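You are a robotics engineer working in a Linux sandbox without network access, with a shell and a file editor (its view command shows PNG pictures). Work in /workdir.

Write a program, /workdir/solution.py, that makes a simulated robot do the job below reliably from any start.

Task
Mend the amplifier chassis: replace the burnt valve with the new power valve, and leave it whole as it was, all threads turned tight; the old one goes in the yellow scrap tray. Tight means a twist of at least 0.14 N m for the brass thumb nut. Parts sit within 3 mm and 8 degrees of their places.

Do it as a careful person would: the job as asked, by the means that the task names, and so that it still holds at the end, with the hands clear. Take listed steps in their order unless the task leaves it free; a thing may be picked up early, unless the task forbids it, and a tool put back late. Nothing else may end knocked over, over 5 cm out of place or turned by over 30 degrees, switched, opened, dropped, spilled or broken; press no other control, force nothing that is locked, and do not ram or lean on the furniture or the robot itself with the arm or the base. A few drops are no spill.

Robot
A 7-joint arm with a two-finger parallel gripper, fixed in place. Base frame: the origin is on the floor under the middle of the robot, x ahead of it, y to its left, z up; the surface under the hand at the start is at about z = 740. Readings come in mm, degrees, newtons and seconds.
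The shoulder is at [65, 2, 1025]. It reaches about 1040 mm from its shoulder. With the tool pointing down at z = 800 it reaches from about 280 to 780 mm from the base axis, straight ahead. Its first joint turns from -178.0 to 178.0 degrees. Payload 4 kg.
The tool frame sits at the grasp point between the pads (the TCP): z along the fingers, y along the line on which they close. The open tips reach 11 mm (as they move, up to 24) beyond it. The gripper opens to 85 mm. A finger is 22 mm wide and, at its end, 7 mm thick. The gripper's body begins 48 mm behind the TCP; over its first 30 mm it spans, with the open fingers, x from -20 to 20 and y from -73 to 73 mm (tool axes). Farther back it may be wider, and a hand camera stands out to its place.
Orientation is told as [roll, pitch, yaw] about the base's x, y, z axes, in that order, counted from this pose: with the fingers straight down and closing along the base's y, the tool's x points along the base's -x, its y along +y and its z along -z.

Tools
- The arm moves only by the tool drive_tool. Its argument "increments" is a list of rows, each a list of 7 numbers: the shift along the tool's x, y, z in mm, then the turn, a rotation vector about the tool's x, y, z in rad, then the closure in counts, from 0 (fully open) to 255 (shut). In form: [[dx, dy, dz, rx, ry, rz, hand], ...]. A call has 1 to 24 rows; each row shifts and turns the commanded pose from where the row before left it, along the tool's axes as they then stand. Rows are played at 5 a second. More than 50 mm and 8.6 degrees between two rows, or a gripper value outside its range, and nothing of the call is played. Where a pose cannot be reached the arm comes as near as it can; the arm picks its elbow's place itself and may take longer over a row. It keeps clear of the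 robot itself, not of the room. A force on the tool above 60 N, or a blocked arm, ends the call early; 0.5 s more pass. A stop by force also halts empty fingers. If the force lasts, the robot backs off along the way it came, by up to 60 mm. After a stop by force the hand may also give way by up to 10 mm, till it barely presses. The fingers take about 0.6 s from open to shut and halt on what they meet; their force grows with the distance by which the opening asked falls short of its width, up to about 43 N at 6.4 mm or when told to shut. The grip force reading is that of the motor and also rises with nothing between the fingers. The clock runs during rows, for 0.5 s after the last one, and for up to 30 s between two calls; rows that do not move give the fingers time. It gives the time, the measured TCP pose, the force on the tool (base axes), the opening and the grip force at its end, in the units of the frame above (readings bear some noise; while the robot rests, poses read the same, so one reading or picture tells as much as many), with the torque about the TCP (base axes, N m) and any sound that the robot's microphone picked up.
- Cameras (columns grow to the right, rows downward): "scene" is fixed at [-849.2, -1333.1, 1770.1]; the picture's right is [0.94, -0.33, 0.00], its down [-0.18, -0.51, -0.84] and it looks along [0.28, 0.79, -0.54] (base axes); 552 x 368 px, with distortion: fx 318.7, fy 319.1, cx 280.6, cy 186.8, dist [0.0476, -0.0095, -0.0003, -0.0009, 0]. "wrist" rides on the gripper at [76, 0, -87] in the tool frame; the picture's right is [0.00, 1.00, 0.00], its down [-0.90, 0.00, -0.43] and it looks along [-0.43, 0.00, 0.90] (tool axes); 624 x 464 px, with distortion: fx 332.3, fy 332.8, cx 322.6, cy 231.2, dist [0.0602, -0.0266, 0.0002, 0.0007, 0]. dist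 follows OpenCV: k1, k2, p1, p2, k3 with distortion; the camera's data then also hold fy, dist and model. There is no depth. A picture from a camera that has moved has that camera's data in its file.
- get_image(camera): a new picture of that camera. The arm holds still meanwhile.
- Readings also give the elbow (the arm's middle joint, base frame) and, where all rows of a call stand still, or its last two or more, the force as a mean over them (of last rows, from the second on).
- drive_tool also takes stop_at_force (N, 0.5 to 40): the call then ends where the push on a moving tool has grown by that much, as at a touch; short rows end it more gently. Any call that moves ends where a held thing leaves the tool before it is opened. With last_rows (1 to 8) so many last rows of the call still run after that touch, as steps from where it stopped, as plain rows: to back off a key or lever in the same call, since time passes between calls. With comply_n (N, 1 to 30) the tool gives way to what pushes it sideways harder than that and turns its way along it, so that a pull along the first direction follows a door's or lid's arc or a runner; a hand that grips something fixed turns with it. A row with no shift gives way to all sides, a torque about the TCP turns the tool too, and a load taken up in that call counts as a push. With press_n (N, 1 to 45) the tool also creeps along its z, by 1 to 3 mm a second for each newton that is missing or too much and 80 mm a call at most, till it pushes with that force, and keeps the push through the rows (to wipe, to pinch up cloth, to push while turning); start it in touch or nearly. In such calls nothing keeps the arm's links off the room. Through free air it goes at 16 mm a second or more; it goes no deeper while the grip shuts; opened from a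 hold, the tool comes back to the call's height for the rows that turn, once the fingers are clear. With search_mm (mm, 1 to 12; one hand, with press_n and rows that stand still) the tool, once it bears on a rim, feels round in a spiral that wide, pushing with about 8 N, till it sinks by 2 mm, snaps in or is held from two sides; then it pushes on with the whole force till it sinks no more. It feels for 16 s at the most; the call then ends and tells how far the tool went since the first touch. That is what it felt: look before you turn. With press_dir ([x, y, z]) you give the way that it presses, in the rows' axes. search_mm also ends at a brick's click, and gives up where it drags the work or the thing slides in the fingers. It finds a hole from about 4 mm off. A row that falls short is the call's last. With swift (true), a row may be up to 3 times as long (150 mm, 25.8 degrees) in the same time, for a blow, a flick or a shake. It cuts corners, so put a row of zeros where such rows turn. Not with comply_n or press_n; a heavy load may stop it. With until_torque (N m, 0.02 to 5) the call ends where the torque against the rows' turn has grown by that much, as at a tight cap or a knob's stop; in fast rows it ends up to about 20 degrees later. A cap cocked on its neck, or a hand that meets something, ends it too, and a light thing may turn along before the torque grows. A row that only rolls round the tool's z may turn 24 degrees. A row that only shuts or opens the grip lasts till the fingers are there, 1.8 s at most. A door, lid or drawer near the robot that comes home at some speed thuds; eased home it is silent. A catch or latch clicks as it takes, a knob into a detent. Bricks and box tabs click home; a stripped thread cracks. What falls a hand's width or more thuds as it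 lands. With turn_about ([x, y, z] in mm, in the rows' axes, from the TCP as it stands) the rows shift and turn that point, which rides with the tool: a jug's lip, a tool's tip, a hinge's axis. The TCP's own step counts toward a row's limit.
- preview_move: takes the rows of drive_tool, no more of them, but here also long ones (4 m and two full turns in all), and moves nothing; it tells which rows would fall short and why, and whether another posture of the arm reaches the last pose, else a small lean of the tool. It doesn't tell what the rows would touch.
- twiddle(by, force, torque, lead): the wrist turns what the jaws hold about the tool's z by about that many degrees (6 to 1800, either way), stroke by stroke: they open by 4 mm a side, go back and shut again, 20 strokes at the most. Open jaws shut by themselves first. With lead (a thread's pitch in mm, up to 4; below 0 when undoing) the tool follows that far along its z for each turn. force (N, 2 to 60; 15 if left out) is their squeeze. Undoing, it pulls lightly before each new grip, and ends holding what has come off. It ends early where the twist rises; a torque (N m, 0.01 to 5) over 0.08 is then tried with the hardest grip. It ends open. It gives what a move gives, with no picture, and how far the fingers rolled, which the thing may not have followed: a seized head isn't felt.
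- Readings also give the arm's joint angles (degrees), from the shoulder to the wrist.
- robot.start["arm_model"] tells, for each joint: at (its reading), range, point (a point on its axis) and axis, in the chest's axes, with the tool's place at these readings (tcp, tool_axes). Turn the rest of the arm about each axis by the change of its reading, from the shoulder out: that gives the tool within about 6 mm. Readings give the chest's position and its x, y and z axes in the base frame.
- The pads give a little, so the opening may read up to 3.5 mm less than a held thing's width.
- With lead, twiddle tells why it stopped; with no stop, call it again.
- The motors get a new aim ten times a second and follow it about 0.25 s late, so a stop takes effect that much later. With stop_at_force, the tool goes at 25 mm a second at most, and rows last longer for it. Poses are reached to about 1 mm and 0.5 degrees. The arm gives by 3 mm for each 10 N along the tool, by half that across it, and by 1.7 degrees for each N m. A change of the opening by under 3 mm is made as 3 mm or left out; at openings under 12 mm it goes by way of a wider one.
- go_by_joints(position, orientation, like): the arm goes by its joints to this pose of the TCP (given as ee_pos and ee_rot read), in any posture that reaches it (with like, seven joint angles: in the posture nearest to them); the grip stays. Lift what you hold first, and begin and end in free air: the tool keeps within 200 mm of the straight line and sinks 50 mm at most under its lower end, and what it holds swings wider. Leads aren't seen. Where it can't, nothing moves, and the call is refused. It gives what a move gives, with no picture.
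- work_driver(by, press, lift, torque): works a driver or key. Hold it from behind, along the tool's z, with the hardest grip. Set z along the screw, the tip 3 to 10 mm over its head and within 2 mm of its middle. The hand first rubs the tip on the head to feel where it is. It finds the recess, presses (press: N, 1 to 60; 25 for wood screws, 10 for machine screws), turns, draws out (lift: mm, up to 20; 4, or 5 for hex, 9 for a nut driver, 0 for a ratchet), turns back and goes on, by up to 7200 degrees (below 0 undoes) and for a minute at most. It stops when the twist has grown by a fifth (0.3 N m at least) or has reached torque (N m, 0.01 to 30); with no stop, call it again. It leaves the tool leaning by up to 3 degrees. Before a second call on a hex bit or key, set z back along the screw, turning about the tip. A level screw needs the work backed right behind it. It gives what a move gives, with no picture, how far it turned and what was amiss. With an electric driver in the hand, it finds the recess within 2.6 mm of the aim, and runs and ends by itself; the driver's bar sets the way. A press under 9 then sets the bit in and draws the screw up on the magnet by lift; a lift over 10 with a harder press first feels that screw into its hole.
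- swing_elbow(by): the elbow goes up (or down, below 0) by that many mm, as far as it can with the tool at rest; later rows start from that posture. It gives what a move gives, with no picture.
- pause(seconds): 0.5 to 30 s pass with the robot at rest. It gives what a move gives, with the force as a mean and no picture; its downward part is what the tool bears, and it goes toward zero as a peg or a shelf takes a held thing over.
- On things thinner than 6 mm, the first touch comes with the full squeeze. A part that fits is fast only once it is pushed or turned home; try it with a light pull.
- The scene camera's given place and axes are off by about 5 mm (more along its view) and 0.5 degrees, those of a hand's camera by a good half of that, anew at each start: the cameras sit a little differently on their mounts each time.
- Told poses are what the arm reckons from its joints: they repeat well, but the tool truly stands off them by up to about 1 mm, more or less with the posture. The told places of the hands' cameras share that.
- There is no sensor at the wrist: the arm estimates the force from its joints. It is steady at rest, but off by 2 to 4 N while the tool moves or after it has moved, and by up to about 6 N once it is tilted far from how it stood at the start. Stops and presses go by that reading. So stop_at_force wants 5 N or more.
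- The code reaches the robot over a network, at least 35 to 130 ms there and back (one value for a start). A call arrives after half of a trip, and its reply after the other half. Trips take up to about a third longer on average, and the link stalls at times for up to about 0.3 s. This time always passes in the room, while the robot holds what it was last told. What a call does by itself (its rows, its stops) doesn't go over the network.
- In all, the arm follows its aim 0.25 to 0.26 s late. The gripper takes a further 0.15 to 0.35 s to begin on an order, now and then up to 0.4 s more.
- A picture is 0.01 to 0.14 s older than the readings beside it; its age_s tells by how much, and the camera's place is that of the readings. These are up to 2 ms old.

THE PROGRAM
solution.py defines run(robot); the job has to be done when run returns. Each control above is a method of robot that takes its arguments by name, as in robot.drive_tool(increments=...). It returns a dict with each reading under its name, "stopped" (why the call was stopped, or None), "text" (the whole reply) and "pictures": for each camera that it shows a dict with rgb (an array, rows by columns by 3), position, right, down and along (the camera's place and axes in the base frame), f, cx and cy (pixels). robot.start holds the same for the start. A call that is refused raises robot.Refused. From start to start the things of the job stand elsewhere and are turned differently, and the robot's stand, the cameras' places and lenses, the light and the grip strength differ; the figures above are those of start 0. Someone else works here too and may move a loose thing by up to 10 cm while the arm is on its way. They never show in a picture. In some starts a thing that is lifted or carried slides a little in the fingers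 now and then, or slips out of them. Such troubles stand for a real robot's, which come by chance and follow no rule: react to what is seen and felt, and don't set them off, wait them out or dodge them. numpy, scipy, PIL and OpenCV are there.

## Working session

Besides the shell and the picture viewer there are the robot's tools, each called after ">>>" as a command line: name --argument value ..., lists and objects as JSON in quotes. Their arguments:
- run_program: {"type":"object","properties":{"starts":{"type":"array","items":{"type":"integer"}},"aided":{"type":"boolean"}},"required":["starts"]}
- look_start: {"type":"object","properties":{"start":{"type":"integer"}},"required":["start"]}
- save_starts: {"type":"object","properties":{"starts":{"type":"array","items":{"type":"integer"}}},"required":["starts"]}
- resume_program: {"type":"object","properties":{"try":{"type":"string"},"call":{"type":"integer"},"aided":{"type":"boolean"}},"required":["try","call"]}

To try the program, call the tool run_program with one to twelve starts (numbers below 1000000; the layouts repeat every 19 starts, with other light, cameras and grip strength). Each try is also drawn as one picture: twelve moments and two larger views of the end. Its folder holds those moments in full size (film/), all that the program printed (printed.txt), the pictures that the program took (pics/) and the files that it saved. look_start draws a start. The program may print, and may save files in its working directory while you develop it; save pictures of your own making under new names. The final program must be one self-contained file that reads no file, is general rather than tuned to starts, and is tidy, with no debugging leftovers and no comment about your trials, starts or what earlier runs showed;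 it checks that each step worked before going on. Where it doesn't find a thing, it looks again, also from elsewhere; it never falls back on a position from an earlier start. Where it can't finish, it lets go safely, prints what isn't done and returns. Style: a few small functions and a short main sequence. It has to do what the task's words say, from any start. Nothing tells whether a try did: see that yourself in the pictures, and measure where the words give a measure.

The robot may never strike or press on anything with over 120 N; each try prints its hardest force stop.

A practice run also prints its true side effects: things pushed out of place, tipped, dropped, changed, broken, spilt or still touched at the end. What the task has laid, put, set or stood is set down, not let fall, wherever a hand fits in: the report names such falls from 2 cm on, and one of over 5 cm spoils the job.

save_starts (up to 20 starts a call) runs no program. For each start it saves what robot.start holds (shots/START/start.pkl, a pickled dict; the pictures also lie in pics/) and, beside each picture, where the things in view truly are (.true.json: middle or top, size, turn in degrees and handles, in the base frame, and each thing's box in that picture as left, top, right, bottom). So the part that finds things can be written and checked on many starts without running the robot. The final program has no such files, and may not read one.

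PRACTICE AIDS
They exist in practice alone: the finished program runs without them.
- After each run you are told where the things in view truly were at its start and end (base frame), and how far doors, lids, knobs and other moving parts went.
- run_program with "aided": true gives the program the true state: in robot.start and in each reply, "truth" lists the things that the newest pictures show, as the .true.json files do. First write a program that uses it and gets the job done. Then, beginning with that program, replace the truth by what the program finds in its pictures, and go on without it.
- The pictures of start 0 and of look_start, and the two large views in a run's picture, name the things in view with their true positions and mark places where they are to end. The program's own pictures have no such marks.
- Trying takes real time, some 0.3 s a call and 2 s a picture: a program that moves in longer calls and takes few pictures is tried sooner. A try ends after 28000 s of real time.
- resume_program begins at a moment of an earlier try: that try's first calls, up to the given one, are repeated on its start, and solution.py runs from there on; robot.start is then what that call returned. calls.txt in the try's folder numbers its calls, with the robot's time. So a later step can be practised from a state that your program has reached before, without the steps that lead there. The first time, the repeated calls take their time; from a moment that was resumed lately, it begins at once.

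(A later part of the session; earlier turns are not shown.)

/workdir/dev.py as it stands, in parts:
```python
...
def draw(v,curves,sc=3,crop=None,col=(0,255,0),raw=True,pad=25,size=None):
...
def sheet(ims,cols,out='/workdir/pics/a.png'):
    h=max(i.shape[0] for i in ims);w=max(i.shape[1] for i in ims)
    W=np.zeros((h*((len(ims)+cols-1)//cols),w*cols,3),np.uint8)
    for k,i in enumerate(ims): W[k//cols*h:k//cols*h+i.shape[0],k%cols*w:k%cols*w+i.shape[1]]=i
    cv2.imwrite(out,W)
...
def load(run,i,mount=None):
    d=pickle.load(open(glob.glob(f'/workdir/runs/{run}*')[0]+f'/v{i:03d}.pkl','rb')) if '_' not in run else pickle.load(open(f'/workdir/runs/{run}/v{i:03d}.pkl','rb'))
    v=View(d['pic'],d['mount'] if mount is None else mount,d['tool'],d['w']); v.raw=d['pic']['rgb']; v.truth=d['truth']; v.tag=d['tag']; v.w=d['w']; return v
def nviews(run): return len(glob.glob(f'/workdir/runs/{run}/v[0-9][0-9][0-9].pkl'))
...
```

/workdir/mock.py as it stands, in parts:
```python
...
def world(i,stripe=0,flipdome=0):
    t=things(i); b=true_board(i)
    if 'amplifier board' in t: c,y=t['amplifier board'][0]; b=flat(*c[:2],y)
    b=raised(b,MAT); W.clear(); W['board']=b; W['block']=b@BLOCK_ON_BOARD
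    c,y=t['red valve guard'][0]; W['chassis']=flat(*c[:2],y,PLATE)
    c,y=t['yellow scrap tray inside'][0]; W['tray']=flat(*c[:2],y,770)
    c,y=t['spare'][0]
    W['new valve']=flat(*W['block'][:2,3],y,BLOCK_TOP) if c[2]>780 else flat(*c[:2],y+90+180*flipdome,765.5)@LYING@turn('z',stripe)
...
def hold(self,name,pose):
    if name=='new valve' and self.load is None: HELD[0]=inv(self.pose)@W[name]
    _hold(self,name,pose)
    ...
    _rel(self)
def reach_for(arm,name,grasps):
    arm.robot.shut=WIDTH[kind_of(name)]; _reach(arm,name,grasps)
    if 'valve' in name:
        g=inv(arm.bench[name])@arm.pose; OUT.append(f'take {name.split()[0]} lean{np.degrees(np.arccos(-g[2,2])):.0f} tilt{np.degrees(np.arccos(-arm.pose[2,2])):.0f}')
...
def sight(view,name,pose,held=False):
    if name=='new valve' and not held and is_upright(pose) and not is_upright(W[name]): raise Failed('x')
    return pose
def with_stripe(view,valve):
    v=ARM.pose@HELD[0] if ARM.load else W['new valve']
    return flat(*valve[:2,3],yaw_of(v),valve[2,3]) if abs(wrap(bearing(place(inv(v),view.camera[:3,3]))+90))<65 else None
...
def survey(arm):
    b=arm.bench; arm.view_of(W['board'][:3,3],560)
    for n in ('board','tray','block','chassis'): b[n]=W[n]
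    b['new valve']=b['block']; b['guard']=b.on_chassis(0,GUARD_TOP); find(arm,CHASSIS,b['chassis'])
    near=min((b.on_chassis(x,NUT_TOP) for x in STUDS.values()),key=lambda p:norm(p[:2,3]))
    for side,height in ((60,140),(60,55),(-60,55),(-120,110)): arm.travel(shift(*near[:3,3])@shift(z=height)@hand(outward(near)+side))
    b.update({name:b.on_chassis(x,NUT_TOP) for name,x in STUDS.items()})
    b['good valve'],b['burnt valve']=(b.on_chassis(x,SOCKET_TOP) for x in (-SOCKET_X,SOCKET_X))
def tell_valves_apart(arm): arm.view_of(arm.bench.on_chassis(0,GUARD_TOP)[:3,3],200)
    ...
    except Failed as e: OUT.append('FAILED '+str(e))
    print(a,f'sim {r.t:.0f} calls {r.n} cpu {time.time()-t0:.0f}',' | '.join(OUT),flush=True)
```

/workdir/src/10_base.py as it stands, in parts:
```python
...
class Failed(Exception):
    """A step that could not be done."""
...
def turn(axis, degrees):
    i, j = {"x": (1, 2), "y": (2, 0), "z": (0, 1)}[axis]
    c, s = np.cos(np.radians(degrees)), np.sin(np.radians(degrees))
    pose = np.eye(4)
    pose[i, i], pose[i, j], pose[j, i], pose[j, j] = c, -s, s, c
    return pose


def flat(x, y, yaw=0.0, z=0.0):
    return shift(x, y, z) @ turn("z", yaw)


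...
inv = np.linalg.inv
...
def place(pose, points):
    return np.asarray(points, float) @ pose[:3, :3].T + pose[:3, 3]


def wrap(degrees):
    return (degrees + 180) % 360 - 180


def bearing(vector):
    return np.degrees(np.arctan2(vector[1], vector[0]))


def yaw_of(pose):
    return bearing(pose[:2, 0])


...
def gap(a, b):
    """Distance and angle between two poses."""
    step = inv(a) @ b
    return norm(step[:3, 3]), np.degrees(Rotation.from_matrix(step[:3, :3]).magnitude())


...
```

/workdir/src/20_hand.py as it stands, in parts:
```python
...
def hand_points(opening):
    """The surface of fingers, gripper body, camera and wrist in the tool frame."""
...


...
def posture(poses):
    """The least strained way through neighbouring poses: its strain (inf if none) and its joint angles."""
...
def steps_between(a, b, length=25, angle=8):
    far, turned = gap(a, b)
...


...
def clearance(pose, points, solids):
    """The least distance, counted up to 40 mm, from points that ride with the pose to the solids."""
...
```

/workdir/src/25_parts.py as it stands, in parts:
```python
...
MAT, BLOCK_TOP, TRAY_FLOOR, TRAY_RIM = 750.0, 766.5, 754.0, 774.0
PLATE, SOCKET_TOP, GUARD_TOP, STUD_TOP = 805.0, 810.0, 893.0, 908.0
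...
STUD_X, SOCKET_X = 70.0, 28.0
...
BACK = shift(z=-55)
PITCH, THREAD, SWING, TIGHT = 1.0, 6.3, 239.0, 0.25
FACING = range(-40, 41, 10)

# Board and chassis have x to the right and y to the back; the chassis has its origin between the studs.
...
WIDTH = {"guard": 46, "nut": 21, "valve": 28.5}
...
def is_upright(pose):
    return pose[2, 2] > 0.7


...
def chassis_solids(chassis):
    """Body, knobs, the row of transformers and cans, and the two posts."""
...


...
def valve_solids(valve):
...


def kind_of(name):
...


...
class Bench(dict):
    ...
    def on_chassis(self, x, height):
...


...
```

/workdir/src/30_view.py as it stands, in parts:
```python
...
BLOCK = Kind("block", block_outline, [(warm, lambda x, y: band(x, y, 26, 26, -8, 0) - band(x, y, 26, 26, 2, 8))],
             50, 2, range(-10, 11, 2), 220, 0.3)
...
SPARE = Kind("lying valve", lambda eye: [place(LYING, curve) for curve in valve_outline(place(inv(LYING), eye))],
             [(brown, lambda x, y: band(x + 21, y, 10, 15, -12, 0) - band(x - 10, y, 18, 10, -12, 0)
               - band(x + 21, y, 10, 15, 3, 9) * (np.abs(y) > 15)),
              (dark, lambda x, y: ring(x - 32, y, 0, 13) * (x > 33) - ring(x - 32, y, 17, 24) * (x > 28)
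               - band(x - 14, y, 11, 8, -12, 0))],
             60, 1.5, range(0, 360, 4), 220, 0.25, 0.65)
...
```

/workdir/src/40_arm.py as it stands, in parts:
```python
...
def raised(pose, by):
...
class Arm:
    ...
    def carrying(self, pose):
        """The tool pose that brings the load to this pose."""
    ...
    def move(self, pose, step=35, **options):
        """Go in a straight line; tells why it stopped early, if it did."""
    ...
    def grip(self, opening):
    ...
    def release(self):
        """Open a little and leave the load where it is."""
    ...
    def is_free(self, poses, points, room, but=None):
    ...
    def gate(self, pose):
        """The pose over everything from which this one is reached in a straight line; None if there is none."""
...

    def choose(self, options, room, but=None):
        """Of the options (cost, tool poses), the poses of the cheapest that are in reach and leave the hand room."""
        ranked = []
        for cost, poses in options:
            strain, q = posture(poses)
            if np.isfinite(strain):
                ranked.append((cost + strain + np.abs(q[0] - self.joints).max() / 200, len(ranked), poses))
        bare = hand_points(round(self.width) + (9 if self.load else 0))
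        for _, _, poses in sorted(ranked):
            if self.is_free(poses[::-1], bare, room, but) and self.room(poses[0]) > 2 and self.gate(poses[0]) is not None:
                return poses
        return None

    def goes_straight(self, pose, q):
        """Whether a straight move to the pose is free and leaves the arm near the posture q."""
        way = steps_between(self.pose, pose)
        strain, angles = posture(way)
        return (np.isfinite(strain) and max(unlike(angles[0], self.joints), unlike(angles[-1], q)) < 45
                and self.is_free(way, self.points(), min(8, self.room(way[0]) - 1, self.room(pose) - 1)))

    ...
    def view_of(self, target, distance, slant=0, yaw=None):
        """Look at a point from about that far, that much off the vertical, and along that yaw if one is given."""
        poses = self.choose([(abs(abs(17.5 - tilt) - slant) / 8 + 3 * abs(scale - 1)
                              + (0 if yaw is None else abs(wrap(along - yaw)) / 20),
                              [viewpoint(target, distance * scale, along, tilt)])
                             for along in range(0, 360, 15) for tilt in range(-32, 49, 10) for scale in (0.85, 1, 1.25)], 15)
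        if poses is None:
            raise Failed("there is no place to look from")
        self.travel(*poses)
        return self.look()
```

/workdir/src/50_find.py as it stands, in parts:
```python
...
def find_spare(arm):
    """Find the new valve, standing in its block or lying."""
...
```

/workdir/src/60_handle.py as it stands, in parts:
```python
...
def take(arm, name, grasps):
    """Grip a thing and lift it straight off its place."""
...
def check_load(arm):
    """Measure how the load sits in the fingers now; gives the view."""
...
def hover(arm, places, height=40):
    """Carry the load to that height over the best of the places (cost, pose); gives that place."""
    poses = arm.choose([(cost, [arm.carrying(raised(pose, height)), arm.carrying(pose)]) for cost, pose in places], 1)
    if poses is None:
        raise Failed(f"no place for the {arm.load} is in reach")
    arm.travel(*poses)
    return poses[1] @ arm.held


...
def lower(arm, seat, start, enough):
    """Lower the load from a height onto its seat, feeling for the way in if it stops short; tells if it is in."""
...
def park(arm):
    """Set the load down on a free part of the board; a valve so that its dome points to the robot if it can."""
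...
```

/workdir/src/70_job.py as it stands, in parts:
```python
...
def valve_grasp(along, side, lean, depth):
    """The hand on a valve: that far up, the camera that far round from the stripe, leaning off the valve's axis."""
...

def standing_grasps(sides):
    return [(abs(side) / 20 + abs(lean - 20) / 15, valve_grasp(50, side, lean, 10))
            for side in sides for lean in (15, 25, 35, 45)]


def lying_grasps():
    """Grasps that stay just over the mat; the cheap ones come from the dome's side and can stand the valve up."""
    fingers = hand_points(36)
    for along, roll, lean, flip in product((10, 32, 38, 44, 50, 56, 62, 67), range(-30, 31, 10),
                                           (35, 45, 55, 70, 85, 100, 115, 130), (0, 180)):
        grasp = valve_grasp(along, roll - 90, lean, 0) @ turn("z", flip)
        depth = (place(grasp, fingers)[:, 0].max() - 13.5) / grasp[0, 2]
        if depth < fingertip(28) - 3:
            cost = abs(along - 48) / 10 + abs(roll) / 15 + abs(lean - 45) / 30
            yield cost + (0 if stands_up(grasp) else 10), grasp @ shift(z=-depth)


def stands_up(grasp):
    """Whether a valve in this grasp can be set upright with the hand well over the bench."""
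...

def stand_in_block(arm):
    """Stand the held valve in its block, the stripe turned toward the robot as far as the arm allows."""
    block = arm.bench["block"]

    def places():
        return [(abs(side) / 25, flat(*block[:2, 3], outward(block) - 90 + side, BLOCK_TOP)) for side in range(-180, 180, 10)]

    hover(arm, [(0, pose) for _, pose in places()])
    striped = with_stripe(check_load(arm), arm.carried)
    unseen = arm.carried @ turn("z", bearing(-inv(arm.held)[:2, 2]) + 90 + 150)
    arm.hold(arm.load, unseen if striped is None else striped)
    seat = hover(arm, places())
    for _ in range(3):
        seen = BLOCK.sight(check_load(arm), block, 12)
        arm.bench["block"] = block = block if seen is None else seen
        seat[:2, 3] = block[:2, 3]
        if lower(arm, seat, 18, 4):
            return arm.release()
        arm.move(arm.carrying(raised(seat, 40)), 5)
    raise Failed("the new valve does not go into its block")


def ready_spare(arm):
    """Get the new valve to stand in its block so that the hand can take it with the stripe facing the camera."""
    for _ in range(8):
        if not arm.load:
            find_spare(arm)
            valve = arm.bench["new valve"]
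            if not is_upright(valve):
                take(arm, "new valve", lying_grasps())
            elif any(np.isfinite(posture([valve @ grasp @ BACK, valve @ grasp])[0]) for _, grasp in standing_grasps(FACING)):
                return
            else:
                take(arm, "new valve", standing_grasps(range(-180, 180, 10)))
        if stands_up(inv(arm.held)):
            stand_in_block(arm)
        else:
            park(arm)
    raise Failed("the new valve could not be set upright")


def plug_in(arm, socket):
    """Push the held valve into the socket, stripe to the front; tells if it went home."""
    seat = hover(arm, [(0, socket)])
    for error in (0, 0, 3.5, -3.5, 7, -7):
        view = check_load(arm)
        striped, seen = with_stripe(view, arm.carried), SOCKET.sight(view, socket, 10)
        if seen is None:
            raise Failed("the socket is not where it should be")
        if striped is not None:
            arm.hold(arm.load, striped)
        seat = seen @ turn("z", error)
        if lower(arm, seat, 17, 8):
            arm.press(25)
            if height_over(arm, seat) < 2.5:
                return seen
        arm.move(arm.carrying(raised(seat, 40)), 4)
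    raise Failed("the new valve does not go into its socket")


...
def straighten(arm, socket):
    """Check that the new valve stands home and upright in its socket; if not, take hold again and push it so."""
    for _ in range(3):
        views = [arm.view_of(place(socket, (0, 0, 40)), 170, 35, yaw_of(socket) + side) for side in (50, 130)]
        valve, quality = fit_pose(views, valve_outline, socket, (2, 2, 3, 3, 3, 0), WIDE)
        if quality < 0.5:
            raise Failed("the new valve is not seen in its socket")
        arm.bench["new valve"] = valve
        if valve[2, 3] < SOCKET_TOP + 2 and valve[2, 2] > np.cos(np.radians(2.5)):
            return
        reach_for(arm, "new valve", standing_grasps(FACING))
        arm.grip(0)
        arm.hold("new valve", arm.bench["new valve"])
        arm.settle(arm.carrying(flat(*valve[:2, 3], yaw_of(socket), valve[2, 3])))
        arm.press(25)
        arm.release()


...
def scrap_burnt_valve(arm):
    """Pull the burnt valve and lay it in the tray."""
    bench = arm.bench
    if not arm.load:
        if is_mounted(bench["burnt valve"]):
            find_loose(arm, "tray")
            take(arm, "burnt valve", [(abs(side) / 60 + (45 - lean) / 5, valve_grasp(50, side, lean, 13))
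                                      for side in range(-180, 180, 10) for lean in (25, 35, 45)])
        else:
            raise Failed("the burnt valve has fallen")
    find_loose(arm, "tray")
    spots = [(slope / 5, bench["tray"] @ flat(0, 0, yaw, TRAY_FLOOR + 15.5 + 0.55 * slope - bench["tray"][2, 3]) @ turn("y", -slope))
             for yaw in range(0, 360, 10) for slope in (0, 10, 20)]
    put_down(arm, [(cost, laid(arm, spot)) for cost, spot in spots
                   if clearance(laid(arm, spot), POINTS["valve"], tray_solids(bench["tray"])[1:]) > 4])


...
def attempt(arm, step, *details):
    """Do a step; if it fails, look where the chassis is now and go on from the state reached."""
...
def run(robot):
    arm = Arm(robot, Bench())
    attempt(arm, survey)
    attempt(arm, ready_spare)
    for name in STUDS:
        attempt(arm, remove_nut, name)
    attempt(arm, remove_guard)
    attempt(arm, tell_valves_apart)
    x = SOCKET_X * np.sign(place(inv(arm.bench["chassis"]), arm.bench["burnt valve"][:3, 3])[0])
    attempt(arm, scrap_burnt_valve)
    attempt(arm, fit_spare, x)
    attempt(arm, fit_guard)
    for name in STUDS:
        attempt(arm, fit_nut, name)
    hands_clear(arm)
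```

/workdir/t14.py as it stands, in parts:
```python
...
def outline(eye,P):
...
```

```bash
cd /workdir && python3 - <<'EOF'
from dev import *
for i in range(19):
    t=things(i); c,y=t['red valve guard'][0]
    print(i,[place(inv(flat(*c[:2],y)),b[0])[:2].round() for b in t.get('burnt valve',[])],end='; ')
p='/workdir/src/40_arm.py'; s=open(p).read()
a=s.index("    def choose("); b=s.index("    def goes_straight")
s=s[:a]+'''    def choose(self, options, room, but=None):
        """Of the options (cost, tool poses in turn), the poses of the cheapest that is in reach and leaves room."""
        ranked = []
        for cost, poses in options:
            strain, q = posture(poses)
            if np.isfinite(cost + strain):
                ranked.append((cost + strain + np.abs(q[0] - self.joints).max() / 200, len(ranked), poses))
        bare, things = hand_points(round(self.width) + (9 if self.load else 0)), self.bench.solids(but)[1:]
        best, least = None, np.inf
        for cost, _, poses in sorted(ranked):
            if cost < least and self.is_free(poses[::-1], bare, room, but):
                way = poses[:1] + [pose for a, b in zip(poses, poses[1:]) for pose in steps_between(a, b, 12)[1:]]
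                near = min(clearance(pose, bare, things) for pose in way)
                cost += 0.6 * max(0, 6 - near)
                if cost < least and near >= room and self.room(poses[0]) > 2 and self.gate(poses[0]) is not None:
                    best, least = poses, cost
        return best

'''+s[b:]
open(p,'w').write(s)

p='/workdir/src/60_handle.py'; s=open(p).read()
s=s.replace('''    poses = arm.choose([(cost, [arm.carrying(raised(pose, height)), arm.carrying(pose)]) for cost, pose in places], 1)
''','''    tools = [(cost, arm.carrying(pose)) for cost, pose in places]
    poses = arm.choose([(cost, [raised(tool, height), tool, tool @ BACK]) for cost, tool in tools], 0.5)
''')
open(p,'w').write(s)

p='/workdir/src/70_job.py'; s=open(p).read()
a=s.index("def standing_grasps"); b=s.index("def lying_grasps")
s=s[:a]+'''def standing_grasps(sides):
    return [(abs(side) / 20 + abs(lean - 20) / 15 + (along - 54) / 8, valve_grasp(along, side, lean, 15))
            for side in sides for lean in (15, 20, 25, 35, 45) for along in (54, 58)]


def plugging_grasps(bench, socket):
    """Grasps that show the camera the stripe and leave the hand room at the socket."""
    solids, grasps = chassis_solids(bench["chassis"]) + valve_solids(bench["good valve"]), []
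    for cost, grasp in standing_grasps(range(-50, 51, 10)):
        tool = socket @ grasp
        room = min(clearance(pose, hand_points(37), solids) for pose in steps_between(tool, tool @ BACK, 14))
        if room > 2.5:
            grasps.append((cost + posture([raised(tool, 40), tool])[0] + 0.6 * max(0, 6 - room), grasp))
    return [(cost, grasp) for cost, grasp in grasps if np.isfinite(cost)]


'''+s[b:]
a=s.index("def stand_in_block"); b=s.index("def plug_in")
s=s[:a]+'''def stand_in_block(arm, grasps):
    """Stand the held valve in its block, turned as far as the arm allows to where those grasps come easily."""
    block = arm.bench["block"]
    places = [flat(*block[:2, 3], yaw, BLOCK_TOP) for yaw in range(0, 360, 10)]
    hover(arm, [(0, pose) for pose in places])
    striped = with_stripe(check_load(arm), arm.carried)
    unseen = arm.carried @ turn("z", bearing(-inv(arm.held)[:2, 2]) + 90 + 150)
    arm.hold(arm.load, unseen if striped is None else striped)
    easiest = min(places, key=lambda pose: min(cost + posture([pose @ grasp])[0] for cost, grasp in grasps))
    seat = hover(arm, [(gap(pose, easiest)[1] / 25, pose) for pose in places])
    for _ in range(3):
        seen = BLOCK.sight(check_load(arm), block, 12)
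        arm.bench["block"] = block = block if seen is None else seen
        seat[:2, 3] = block[:2, 3]
        if lower(arm, seat, 18, 4):
            return arm.release()
        arm.move(arm.carrying(raised(seat, 40)), 5)
    raise Failed("the new valve does not go into its block")


def ready_spare(arm, x):
    """Get the new valve to stand in its block so that it can be taken for the socket at x; gives those grasps."""
    grasps = plugging_grasps(arm.bench, arm.bench.on_chassis(x, SOCKET_TOP))
    for _ in range(8):
        if not arm.load:
            find_spare(arm)
            if not is_upright(arm.bench["new valve"]):
                take(arm, "new valve", lying_grasps())
            elif plan_grasp(arm, "new valve", grasps) is None:
                take(arm, "new valve", standing_grasps(range(-180, 180, 10)))
            else:
                return grasps
        if stands_up(inv(arm.held)):
            stand_in_block(arm, grasps)
        else:
            park(arm)
    raise Failed("the new valve could not be set upright")


'''+s[b:]
s=s.replace('''        ready_spare(arm)
        socket = bench.on_chassis(x, SOCKET_TOP)
        take(arm, "new valve", [(cost + posture([socket @ grasp])[0], grasp) for cost, grasp in standing_grasps(FACING)])
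''','''        take(arm, "new valve", ready_spare(arm, x))
''')
s=s.replace('reach_for(arm, "new valve", standing_grasps(FACING))','reach_for(arm, "new valve", standing_grasps(range(-90, 91, 10)))')
s=s.replace("attempt(arm, ready_spare)","attempt(arm, ready_spare, SOCKET_X)")
s=s.replace("valve_grasp(50, side, lean, 13))","valve_grasp(along, side, lean, 15))").replace("for side in range(-180, 180, 10) for lean in (25, 35, 45)])","for side in range(-180, 180, 10) for lean in (25, 35, 45) for along in (52, 56)])")
open(p,'w').write(s)

p='/workdir/src/60_handle.py'; s=open(p).read()
a=s.index("def reach_for"); b=s.index("    if poses is None:\n        raise Failed(f\"the {name} is out")
s=s[:a]+'''def plan_grasp(arm, name, grasps):
    """Open the fingers for a thing; gives the way to the best of the grasps (cost, tool pose in its frame), or None."""
    thing = arm.bench[name]
    arm.grip(WIDTH[kind_of(name)] + (8 if kind_of(name) == "valve" else 13))
    return arm.choose([(cost, [thing @ grasp @ BACK, thing @ grasp]) for cost, grasp in grasps], 1.5, name)


def reach_for(arm, name, grasps):
    """Bring the open fingers round a thing, after a last look at it."""
    thing, poses = arm.bench[name], plan_grasp(arm, name, grasps)
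'''+s[b:]
open(p,'w').write(s)
p='/workdir/src/25_parts.py'; s=open(p).read()
s=s.replace("FACING = range(-40, 41, 10)\n","")
open(p,'w').write(s)
EOF
(timeout 550 python3 mock.py 0 1 2 3 4 5 6 7 8 9 > m1.txt 2>&1 &  timeout 550 python3 mock.py 10 11 12 13 14 15 16 17 18 > m2.txt 2>&1; wait); cat m1.txt m2.txt
```

```text
0 [array([28.,  0.])]; 1 [array([28.,  1.])]; 2 [array([28., -0.])]; 3 [array([28.,  1.])]; 4 [array([28.,  0.])]; 5 [array([28.,  1.])]; 6 [array([28., -0.])]; 7 [array([28., -1.])]; 8 [array([28.,  1.])]; 9 [array([27., -0.])]; 10 [array([27., -0.])]; 11 [array([27., -0.])]; 12 [array([28.,  1.])]; 13 [array([28.,  0.])]; 14 [array([28., -1.])]; 15 [array([28., -0.])]; 16 [array([28., -1.])]; 17 [array([28., -0.])]; 18 [array([27., -0.])]; 0 sim 574 calls 191 cpu 13 put left(80,-130)t0 | put right(120,-110)t0 | put guard(80,10)t0 | take burnt lean45 tilt45 | put burnt(251,-85)t35 | take new lean20 tilt20 | put new(-107,-58)t20 | put guard(-130,-42)t0
1 sim 652 calls 222 cpu 14 take new lean55 tilt36 | put new(205,60)t55 | put left(-160,-130)t0 | put right(-220,-130)t0 | put guard(-220,-10)t0 | take burnt lean45 tilt45 | put burnt(196,-60)t35 | take new lean15 tilt15 | put new(14,-59)t15 | put guard(-13,-51)t0
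2 sim 572 calls 185 cpu 13 put left(120,-130)t0 | put right(100,-90)t0 | put guard(100,50)t0 | take burnt lean45 tilt45 | put burnt(251,-85)t35 | take new lean20 tilt20 | put new(-82,-47)t20 | put guard(-108,-35)t0
Trying again: the new valve could not be set upright.
Trying again: the new valve could not be set upright.
Trying again: the new valve could not be set upright.
3 sim 669 calls 399 cpu 114 take new lean70 tilt20 | put new(-220,41)t20 | take new lean85 tilt5 | put new(-220,-59)t5 | take new lean85 tilt5 | put new(-220,-59)t5 | take new lean85 tilt5 | put new(-220,-59)t5 | take new lean85 tilt5 | put new(-220,-59)t5 | take new lean85 tilt5 | put new(-220,-59)t5 | take new lean85 tilt5 | put new(-220,-59)t5 | take new lean85 tilt5 | put new(-220,-59)t5 | take new lean85 tilt5 | put new(-220,-59)t5 | take new lean85 tilt5 | put new(-220,-59)t5 | take new lean85 tilt5 | put new(-220,-59)t5 | take new lean85 tilt5 | put new(-220,-59)t5 | take new lean85 tilt5 | put new(-220,-59)t5 | take new lean85 tilt5 | put new(-220,-59)t5 | take new lean85 tilt5 | put new(-220,-59)t5 | take new lean85 tilt5 | put new(-220,-59)t5 | take new lean85 tilt5 | put new(-220,-59)t5 | take new lean85 tilt5 | put new(-220,-59)t5 | take new lean85 tilt5 | put new(-220,-59)t5 | take new lean85 tilt5 | put new(-220,-59)t5 | take new lean85 tilt5 | put new(-220,-59)t5 | take new lean85 tilt5 | put new(-220,-59)t5 | take new lean85 tilt5 | put new(-220,-59)t5 | take new lean85 tilt5 | put new(-220,-59)t5 | take new lean85 tilt5 | put new(-220,-59)t5 | take new lean85 tilt5 | put new(-220,-59)t5 | take new lean85 tilt5 | put new(-220,-59)t5 | take new lean85 tilt5 | put new(-220,-59)t5 | take new lean85 tilt5 | put new(-220,-59)t5 | take new lean85 tilt5 | put new(-220,-59)t5 | take new lean85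 tilt5 | put new(-220,-59)t5 | take new lean85 tilt5 | put new(-220,-59)t5 | FAILED the new valve could not be set upright
4 sim 568 calls 188 cpu 13 put left(-60,-130)t0 | put right(0,-130)t0 | put guard(-180,-110)t0 | take burnt lean45 tilt45 | put burnt(193,-85)t35 | take new lean20 tilt20 | put new(-15,31)t20 | put guard(-43,30)t0
Trying again: the new valve could not be set upright.
Trying again: the new valve could not be set upright.
Trying again: the new valve could not be set upright.
5 sim 602 calls 399 cpu 136 take new lean70 tilt22 | put new(107,-94)t20 | take new lean85 tilt5 | put new(107,-94)t5 | take new lean85 tilt5 | put new(107,-94)t5 | take new lean85 tilt5 | put new(107,-94)t5 | take new lean85 tilt5 | put new(107,-95)t5 | take new lean85 tilt5 | put new(107,-95)t5 | take new lean85 tilt5 | put new(107,-95)t5 | take new lean85 tilt5 | put new(107,-95)t5 | take new lean85 tilt5 | put new(107,-94)t5 | take new lean85 tilt5 | put new(107,-95)t5 | take new lean85 tilt5 | put new(107,-94)t5 | take new lean85 tilt5 | put new(107,-94)t5 | take new lean85 tilt5 | put new(107,-95)t5 | take new lean85 tilt5 | put new(107,-95)t5 | take new lean85 tilt5 | put new(107,-94)t5 | take new lean85 tilt5 | put new(107,-94)t5 | take new lean85 tilt5 | put new(107,-94)t5 | take new lean85 tilt5 | put new(107,-94)t5 | take new lean85 tilt5 | put new(107,-94)t5 | take new lean85 tilt5 | put new(107,-94)t5 | take new lean85 tilt5 | put new(107,-94)t5 | take new lean85 tilt5 | put new(107,-95)t5 | take new lean85 tilt5 | put new(107,-95)t5 | take new lean85 tilt5 | put new(107,-95)t5 | take new lean85 tilt5 | put new(107,-94)t5 | take new lean85 tilt5 | put new(107,-94)t5 | take new lean85 tilt5 | put new(107,-94)t5 | take new lean85 tilt5 | put new(107,-94)t5 | take new lean85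 tilt5 | put new(107,-94)t5 | take new lean85 tilt5 | put new(107,-94)t5 | take new lean85 tilt5 | put new(107,-94)t5 | take new lean85 tilt5 | put new(107,-94)t5 | FAILED the new valve could not be set upright
6 sim 609 calls 218 cpu 19 take new lean55 tilt36 | put new(205,60)t55 | take new lean15 tilt15 | put new(205,60)t15 | put left(120,-130)t0 | put right(60,-130)t0 | put guard(-60,-110)t0 | take burnt lean45 tilt45 | put burnt(193,-65)t35 | take new lean20 tilt20 | put new(433,6)t20 | put guard(460,13)t0
Trying again: no place for the guard is in reach.
Trying again: no place for the guard is in reach.
Trying again: no place for the guard is in reach.
7 sim 222 calls 64 cpu 15 put left(-40,-130)t0 | put right(20,-130)t0 | FAILED no place for the guard is in reach
Trying again: no place for the guard is in reach.
Trying again: no place for the guard is in reach.
Trying again: no place for the guard is in reach.
8 sim 278 calls 101 cpu 23 take new lean70 tilt22 | put new(107,-94)t20 | take new lean55 tilt36 | put new(205,60)t55 | put left(-0,-130)t0 | put right(60,-130)t0 | FAILED no place for the guard is in reach
Trying again: the new valve could not be set upright.
Trying again: the new valve could not be set upright.
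Trying again: the new valve could not be set upright.
9 sim 636 calls 414 cpu 129 take new lean85 tilt11 | put new(-275,-63)t5 | take new lean85 tilt5 | put new(-275,-63)t5 | take new lean85 tilt5 | put new(-275,-63)t5 | take new lean85 tilt5 | put new(-275,-63)t5 | take new lean85 tilt5 | put new(-275,-63)t5 | take new lean85 tilt5 | put new(-275,-63)t5 | take new lean85 tilt5 | put new(-276,-63)t5 | take new lean85 tilt5 | put new(-275,-63)t5 | take new lean85 tilt5 | put new(-276,-63)t5 | take new lean85 tilt5 | put new(-275,-63)t5 | take new lean85 tilt5 | put new(-276,-63)t5 | take new lean85 tilt5 | put new(-275,-63)t5 | take new lean85 tilt5 | put new(-276,-63)t5 | take new lean85 tilt5 | put new(-275,-63)t5 | take new lean85 tilt5 | put new(-276,-63)t5 | take new lean85 tilt5 | put new(-275,-63)t5 | take new lean85 tilt5 | put new(-275,-63)t5 | take new lean85 tilt5 | put new(-275,-63)t5 | take new lean85 tilt5 | put new(-276,-63)t5 | take new lean85 tilt5 | put new(-276,-63)t5 | take new lean85 tilt5 | put new(-275,-63)t5 | take new lean85 tilt5 | put new(-275,-63)t5 | take new lean85 tilt5 | put new(-276,-63)t5 | take new lean85 tilt5 | put new(-276,-63)t5 | take new lean85 tilt5 | put new(-276,-63)t5 | take new lean85 tilt5 | put new(-276,-63)t5 | take new lean85 tilt5 | put new(-275,-63)t5 | take new lean85 tilt5 | put new(-275,-63)t5 | take new lean85 tilt5 | put new(-276,-63)t5 | take new lean85 tilt5 | put new(-275,-63)t5 | take new lean85 tilt5 | put new(-275,-63)t5 | take new lean85 tilt5 | put new(-276,-63)t5 | FAILED the new valve could not be set upright
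10 sim 551 calls 183 cpu 14 put left(-0,-130)t0 | put right(60,-130)t0 | put guard(-260,-10)t0 | take burnt lean45 tilt45 | put burnt(251,-84)t35 | take new lean20 tilt20 | put new(-27,9)t20 | put guard(-44,-13)t0
Trying again: the new valve could not be set upright.
Trying again: the new valve could not be set upright.
Trying again: the new valve could not be set upright.
11 sim 618 calls 397 cpu 118 take new lean85 tilt11 | put new(-255,-63)t5 | take new lean85 tilt5 | put new(-256,-63)t5 | take new lean85 tilt5 | put new(-256,-63)t5 | take new lean85 tilt5 | put new(-255,-63)t5 | take new lean85 tilt5 | put new(-255,-63)t5 | take new lean85 tilt5 | put new(-255,-63)t5 | take new lean85 tilt5 | put new(-256,-63)t5 | take new lean85 tilt5 | put new(-255,-63)t5 | take new lean85 tilt5 | put new(-256,-63)t5 | take new lean85 tilt5 | put new(-255,-63)t5 | take new lean85 tilt5 | put new(-255,-63)t5 | take new lean85 tilt5 | put new(-255,-63)t5 | take new lean85 tilt5 | put new(-256,-63)t5 | take new lean85 tilt5 | put new(-255,-63)t5 | take new lean85 tilt5 | put new(-255,-63)t5 | take new lean85 tilt5 | put new(-256,-63)t5 | take new lean85 tilt5 | put new(-255,-63)t5 | take new lean85 tilt5 | put new(-255,-63)t5 | take new lean85 tilt5 | put new(-255,-63)t5 | take new lean85 tilt5 | put new(-255,-63)t5 | take new lean85 tilt5 | put new(-255,-63)t5 | take new lean85 tilt5 | put new(-255,-63)t5 | take new lean85 tilt5 | put new(-255,-63)t5 | take new lean85 tilt5 | put new(-255,-63)t5 | take new lean85 tilt5 | put new(-255,-63)t5 | take new lean85 tilt5 | put new(-255,-63)t5 | take new lean85 tilt5 | put new(-255,-63)t5 | take new lean85 tilt5 | put new(-255,-63)t5 | take new lean85 tilt5 | put new(-255,-63)t5 | take new lean85 tilt5 | put new(-255,-63)t5 | take new lean85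 tilt5 | put new(-255,-63)t5 | take new lean85 tilt5 | put new(-255,-63)t5 | FAILED the new valve could not be set upright
Trying again: the new valve could not be set upright.
Trying again: the new valve could not be set upright.
Trying again: the new valve could not be set upright.
12 sim 593 calls 397 cpu 127 take new lean85 tilt5 | put new(-235,-63)t5 | take new lean85 tilt5 | put new(-236,-63)t5 | take new lean85 tilt5 | put new(-236,-63)t5 | take new lean85 tilt5 | put new(-235,-63)t5 | take new lean85 tilt5 | put new(-236,-63)t5 | take new lean85 tilt5 | put new(-235,-63)t5 | take new lean85 tilt5 | put new(-235,-63)t5 | take new lean85 tilt5 | put new(-235,-63)t5 | take new lean85 tilt5 | put new(-235,-63)t5 | take new lean85 tilt5 | put new(-235,-63)t5 | take new lean85 tilt5 | put new(-235,-63)t5 | take new lean85 tilt5 | put new(-235,-63)t5 | take new lean85 tilt5 | put new(-235,-63)t5 | take new lean85 tilt5 | put new(-235,-63)t5 | take new lean85 tilt5 | put new(-235,-63)t5 | take new lean85 tilt5 | put new(-235,-63)t5 | take new lean85 tilt5 | put new(-236,-63)t5 | take new lean85 tilt5 | put new(-235,-63)t5 | take new lean85 tilt5 | put new(-235,-63)t5 | take new lean85 tilt5 | put new(-236,-63)t5 | take new lean85 tilt5 | put new(-235,-63)t5 | take new lean85 tilt5 | put new(-236,-63)t5 | take new lean85 tilt5 | put new(-235,-63)t5 | take new lean85 tilt5 | put new(-235,-63)t5 | take new lean85 tilt5 | put new(-235,-63)t5 | take new lean85 tilt5 | put new(-235,-63)t5 | take new lean85 tilt5 | put new(-235,-63)t5 | take new lean85 tilt5 | put new(-235,-63)t5 | take new lean85 tilt5 | put new(-236,-63)t5 | take new lean85 tilt5 | put new(-235,-63)t5 | take new lean85 tilt5 | put new(-235,-63)t5 | take new lean85 tilt5 | put new(-235,-63)t5 | FAILED the new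 valve could not be set upright
   JUMP [ 101.74  -46.89   87.38  101.68   77.26  103.1  -120.87] [ 18.66  37.02  69.69  99.21  -3.9   48.51 -61.85]
Trying again: the new valve is out of reach.
Trying again: the new valve is out of reach.
Trying again: the new valve is out of reach.
13 sim 64 calls 21 cpu 6 FAILED the new valve is out of reach
Trying again: the new valve could not be set upright.
Trying again: the new valve could not be set upright.
Trying again: the new valve could not be set upright.
14 sim 620 calls 397 cpu 127 take new lean100 tilt14 | put new(-200,-59)t10 | take new lean100 tilt10 | put new(-200,-59)t10 | take new lean100 tilt10 | put new(-200,-59)t10 | take new lean100 tilt10 | put new(-200,-59)t10 | take new lean100 tilt10 | put new(-200,-59)t10 | take new lean100 tilt10 | put new(-200,-59)t10 | take new lean100 tilt10 | put new(-200,-59)t10 | take new lean100 tilt10 | put new(-200,-59)t10 | take new lean100 tilt10 | put new(-200,-59)t10 | take new lean100 tilt10 | put new(-200,-59)t10 | take new lean100 tilt10 | put new(-200,-59)t10 | take new lean100 tilt10 | put new(-200,-59)t10 | take new lean100 tilt10 | put new(-200,-59)t10 | take new lean100 tilt10 | put new(-200,-59)t10 | take new lean100 tilt10 | put new(-200,-59)t10 | take new lean100 tilt10 | put new(-200,-59)t10 | take new lean100 tilt10 | put new(-200,-59)t10 | take new lean100 tilt10 | put new(-200,-59)t10 | take new lean100 tilt10 | put new(-200,-59)t10 | take new lean100 tilt10 | put new(-200,-59)t10 | take new lean100 tilt10 | put new(-200,-59)t10 | take new lean100 tilt10 | put new(-200,-59)t10 | take new lean100 tilt10 | put new(-200,-59)t10 | take new lean100 tilt10 | put new(-200,-59)t10 | take new lean100 tilt10 | put new(-200,-59)t10 | take new lean100 tilt10 | put new(-200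,-59)t10 | take new lean100 tilt10 | put new(-200,-59)t10 | take new lean100 tilt10 | put new(-200,-59)t10 | take new lean100 tilt10 | put new(-200,-59)t10 | take new lean100 tilt10 | put new(-200,-59)t10 | take new lean100 tilt10 | put new(-200,-59)t10 | take new lean100 tilt10 | put new(-200,-59)t10 | FAILED the new valve could not be set upright
15 sim 620 calls 213 cpu 19 take new lean55 tilt36 | put new(205,60)t55 | put left(-60,-130)t0 | put right(0,-130)t0 | put guard(60,-50)t0 | take burnt lean45 tilt45 | put burnt(193,-65)t35 | take new lean35 tilt35 | put new(-87,-2)t35 | put guard(-107,-22)t0
Trying again: the new valve could not be set upright.
Trying again: the new valve could not be set upright.
Trying again: the new valve could not be set upright.
16 sim 1536 calls 665 cpu 58 take new lean55 tilt36 | put new(205,60)t55 | take new lean25 tilt25 | put new(205,60)t25 | take new lean25 tilt25 | put new(205,60)t25 | take new lean25 tilt25 | put new(205,60)t25 | take new lean25 tilt25 | put new(205,60)t25 | take new lean20 tilt20 | put new(205,60)t20 | take new lean20 tilt20 | put new(205,60)t20 | take new lean20 tilt20 | put new(205,60)t20 | take new lean20 tilt20 | put new(205,60)t20 | take new lean20 tilt20 | put new(205,60)t20 | take new lean20 tilt20 | put new(205,60)t20 | take new lean20 tilt20 | put new(205,60)t20 | take new lean20 tilt20 | put new(205,60)t20 | take new lean20 tilt20 | put new(205,60)t20 | take new lean20 tilt20 | put new(205,60)t20 | take new lean20 tilt20 | put new(205,60)t20 | take new lean20 tilt20 | put new(205,60)t20 | take new lean20 tilt20 | put new(205,60)t20 | take new lean20 tilt20 | put new(205,60)t20 | take new lean20 tilt20 | put new(205,60)t20 | take new lean20 tilt20 | put new(205,60)t20 | take new lean20 tilt20 | put new(205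,60)t20 | take new lean20 tilt20 | put new(205,60)t20 | take new lean20 tilt20 | put new(205,60)t20 | take new lean20 tilt20 | put new(205,60)t20 | take new lean20 tilt20 | put new(205,60)t20 | take new lean20 tilt20 | put new(205,60)t20 | take new lean20 tilt20 | put new(205,60)t20 | take new lean20 tilt20 | put new(205,60)t20 | take new lean20 tilt20 | put new(205,60)t20 | take new lean20 tilt20 | put new(205,60)t20 | take new lean20 tilt20 | put new(205,60)t20 | FAILED the new valve could not be set upright
Trying again: the new valve is out of reach.
Trying again: the new valve is out of reach.
Trying again: the new valve is out of reach.
17 sim 71 calls 25 cpu 9 FAILED the new valve is out of reach
Trying again: the new valve could not be set upright.
Trying again: the new valve could not be set upright.
Trying again: the new valve could not be set upright.
18 sim 1377 calls 743 cpu 67 take new lean45 tilt45 | put new(205,60)t45 | take new lean20 tilt20 | put new(205,60)t20 | take new lean20 tilt20 | put new(205,60)t20 | take new lean20 tilt20 | put new(205,60)t20 | take new lean20 tilt20 | put new(205,60)t20 | take new lean20 tilt20 | put new(205,60)t20 | take new lean20 tilt20 | put new(205,60)t20 | take new lean20 tilt20 | put new(205,60)t20 | take new lean20 tilt20 | put new(205,60)t20 | take new lean20 tilt20 | put new(205,60)t20 | take new lean20 tilt20 | put new(205,60)t20 | take new lean20 tilt20 | put new(205,60)t20 | take new lean20 tilt20 | put new(205,60)t20 | take new lean20 tilt20 | put new(205,60)t20 | take new lean20 tilt20 | put new(205,60)t20 | take new lean20 tilt20 | put new(205,60)t20 | take new lean20 tilt20 | put new(205,60)t20 | take new lean20 tilt20 | put new(205,60)t20 | take new lean20 tilt20 | put new(205,60)t20 | take new lean20 tilt20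 | put new(205,60)t20 | take new lean20 tilt20 | put new(205,60)t20 | take new lean20 tilt20 | put new(205,60)t20 | take new lean20 tilt20 | put new(205,60)t20 | take new lean20 tilt20 | put new(205,60)t20 | take new lean20 tilt20 | put new(205,60)t20 | take new lean20 tilt20 | put new(205,60)t20 | take new lean20 tilt20 | put new(205,60)t20 | take new lean20 tilt20 | put new(205,60)t20 | take new lean20 tilt20 | put new(205,60)t20 | take new lean20 tilt20 | put new(205,60)t20 | take new lean20 tilt20 | put new(205,60)t20 | take new lean20 tilt20 | put new(205,60)t20 | FAILED the new valve could not be set upright
```

```bash
cd /workdir && sed -i "s/' | '.join(OUT),flush/' | '.join(OUT if len(OUT)<16 else OUT[:7]+OUT[-1:]),flush/" mock.py && cat > t18.py <<'EOF'
from dev import *
ims=[]
for i in (1,3,6,8,13,16,17,4):
    run=f'009_start{i}'; n=nviews(run); v=load(run,n-2)
    c,y=things(i)['spare'][0]
    p=SPARE.sight(v,flat(*c[:2],0,765.5),40)
    print(i,c,y,None if p is None else (p[:3,3].round(1),round(yaw_of(p)),round(wrap(yaw_of(p)-y))))
    if p is not None: ims.append(draw(v,[place(p,cv) for cv in SPARE.outline(place(inv(p),v.camera[:3,3]))],size=330,pad=50))
sheet(ims,4)
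import json
for i in (1,3,5,9,13):
  for t in json.load(open(f'shots/{i}/pics/000_scene.true.json'))['things']+json.load(open(f'shots/{i}/pics/000_wrist.true.json'))['things']:
    if t['name']=='power valve' and t['centre'][2]<800: print(i,t); break
EOF
python3 t18.py
```

```text
1 [460. 620. 765.] 100.0 (array([458.4, 623.9, 765.5]), -177, 83)
3 [ 189. -760.  765.] 56.0 (array([ 191.6, -757.9,  765.5]), -5, -61)
6 [437. 469. 765.] 33.0 (array([438.2, 469.8, 765.5]), 120, 87)
8 [809. 246. 765.] 26.0 (array([809.4, 243.2, 765.5]), -57, -83)
13 [ 215. -837.  765.] 81.0 (array([ 215.9, -840.9,  765.5]), -1, -82)
16 [ 408. -757.  765.] 88.0 (array([ 408.1, -757.2,  765.5]), 5, -83)
17 [660. 254. 765.] 42.0 (array([659.4, 252.4, 765.5]), -38, -80)
4 [ 223. -514.  798.] -180.0 None
1 {'name': 'power valve', 'centre': [460.0, 620.0, 765.0], 'size': [31.0, 31.0, 90.0], 'yaw': 100.0, 'tilt': 92, 'foot_top_z': [744.0, 785.0], 'box': [461, 235, 472, 250]}
3 {'name': 'power valve', 'centre': [189.0, -760.0, 765.0], 'size': [31.0, 31.0, 90.0], 'yaw': 56.0, 'tilt': 92, 'foot_top_z': [747.0, 783.0], 'box': [449, 237, 465, 250]}
5 {'name': 'power valve', 'centre': [699.0, -377.0, 765.0], 'size': [31.0, 31.0, 90.0], 'yaw': -26.0, 'tilt': 92, 'foot_top_z': [744.0, 785.0], 'box': [461, 152, 473, 166]}
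9 {'name': 'power valve', 'centre': [725.0, 301.0, 765.0], 'size': [31.0, 31.0, 90.0], 'yaw': -5.0, 'tilt': 92, 'foot_top_z': [744.0, 786.0], 'box': [111, 192, 128, 200]}
13 {'name': 'power valve', 'centre': [215.0, -837.0, 765.0], 'size': [31.0, 31.0, 90.0], 'yaw': 81.0, 'tilt': 92, 'foot_top_z': [744.0, 785.0], 'box': [470, 240, 484, 254]}
```

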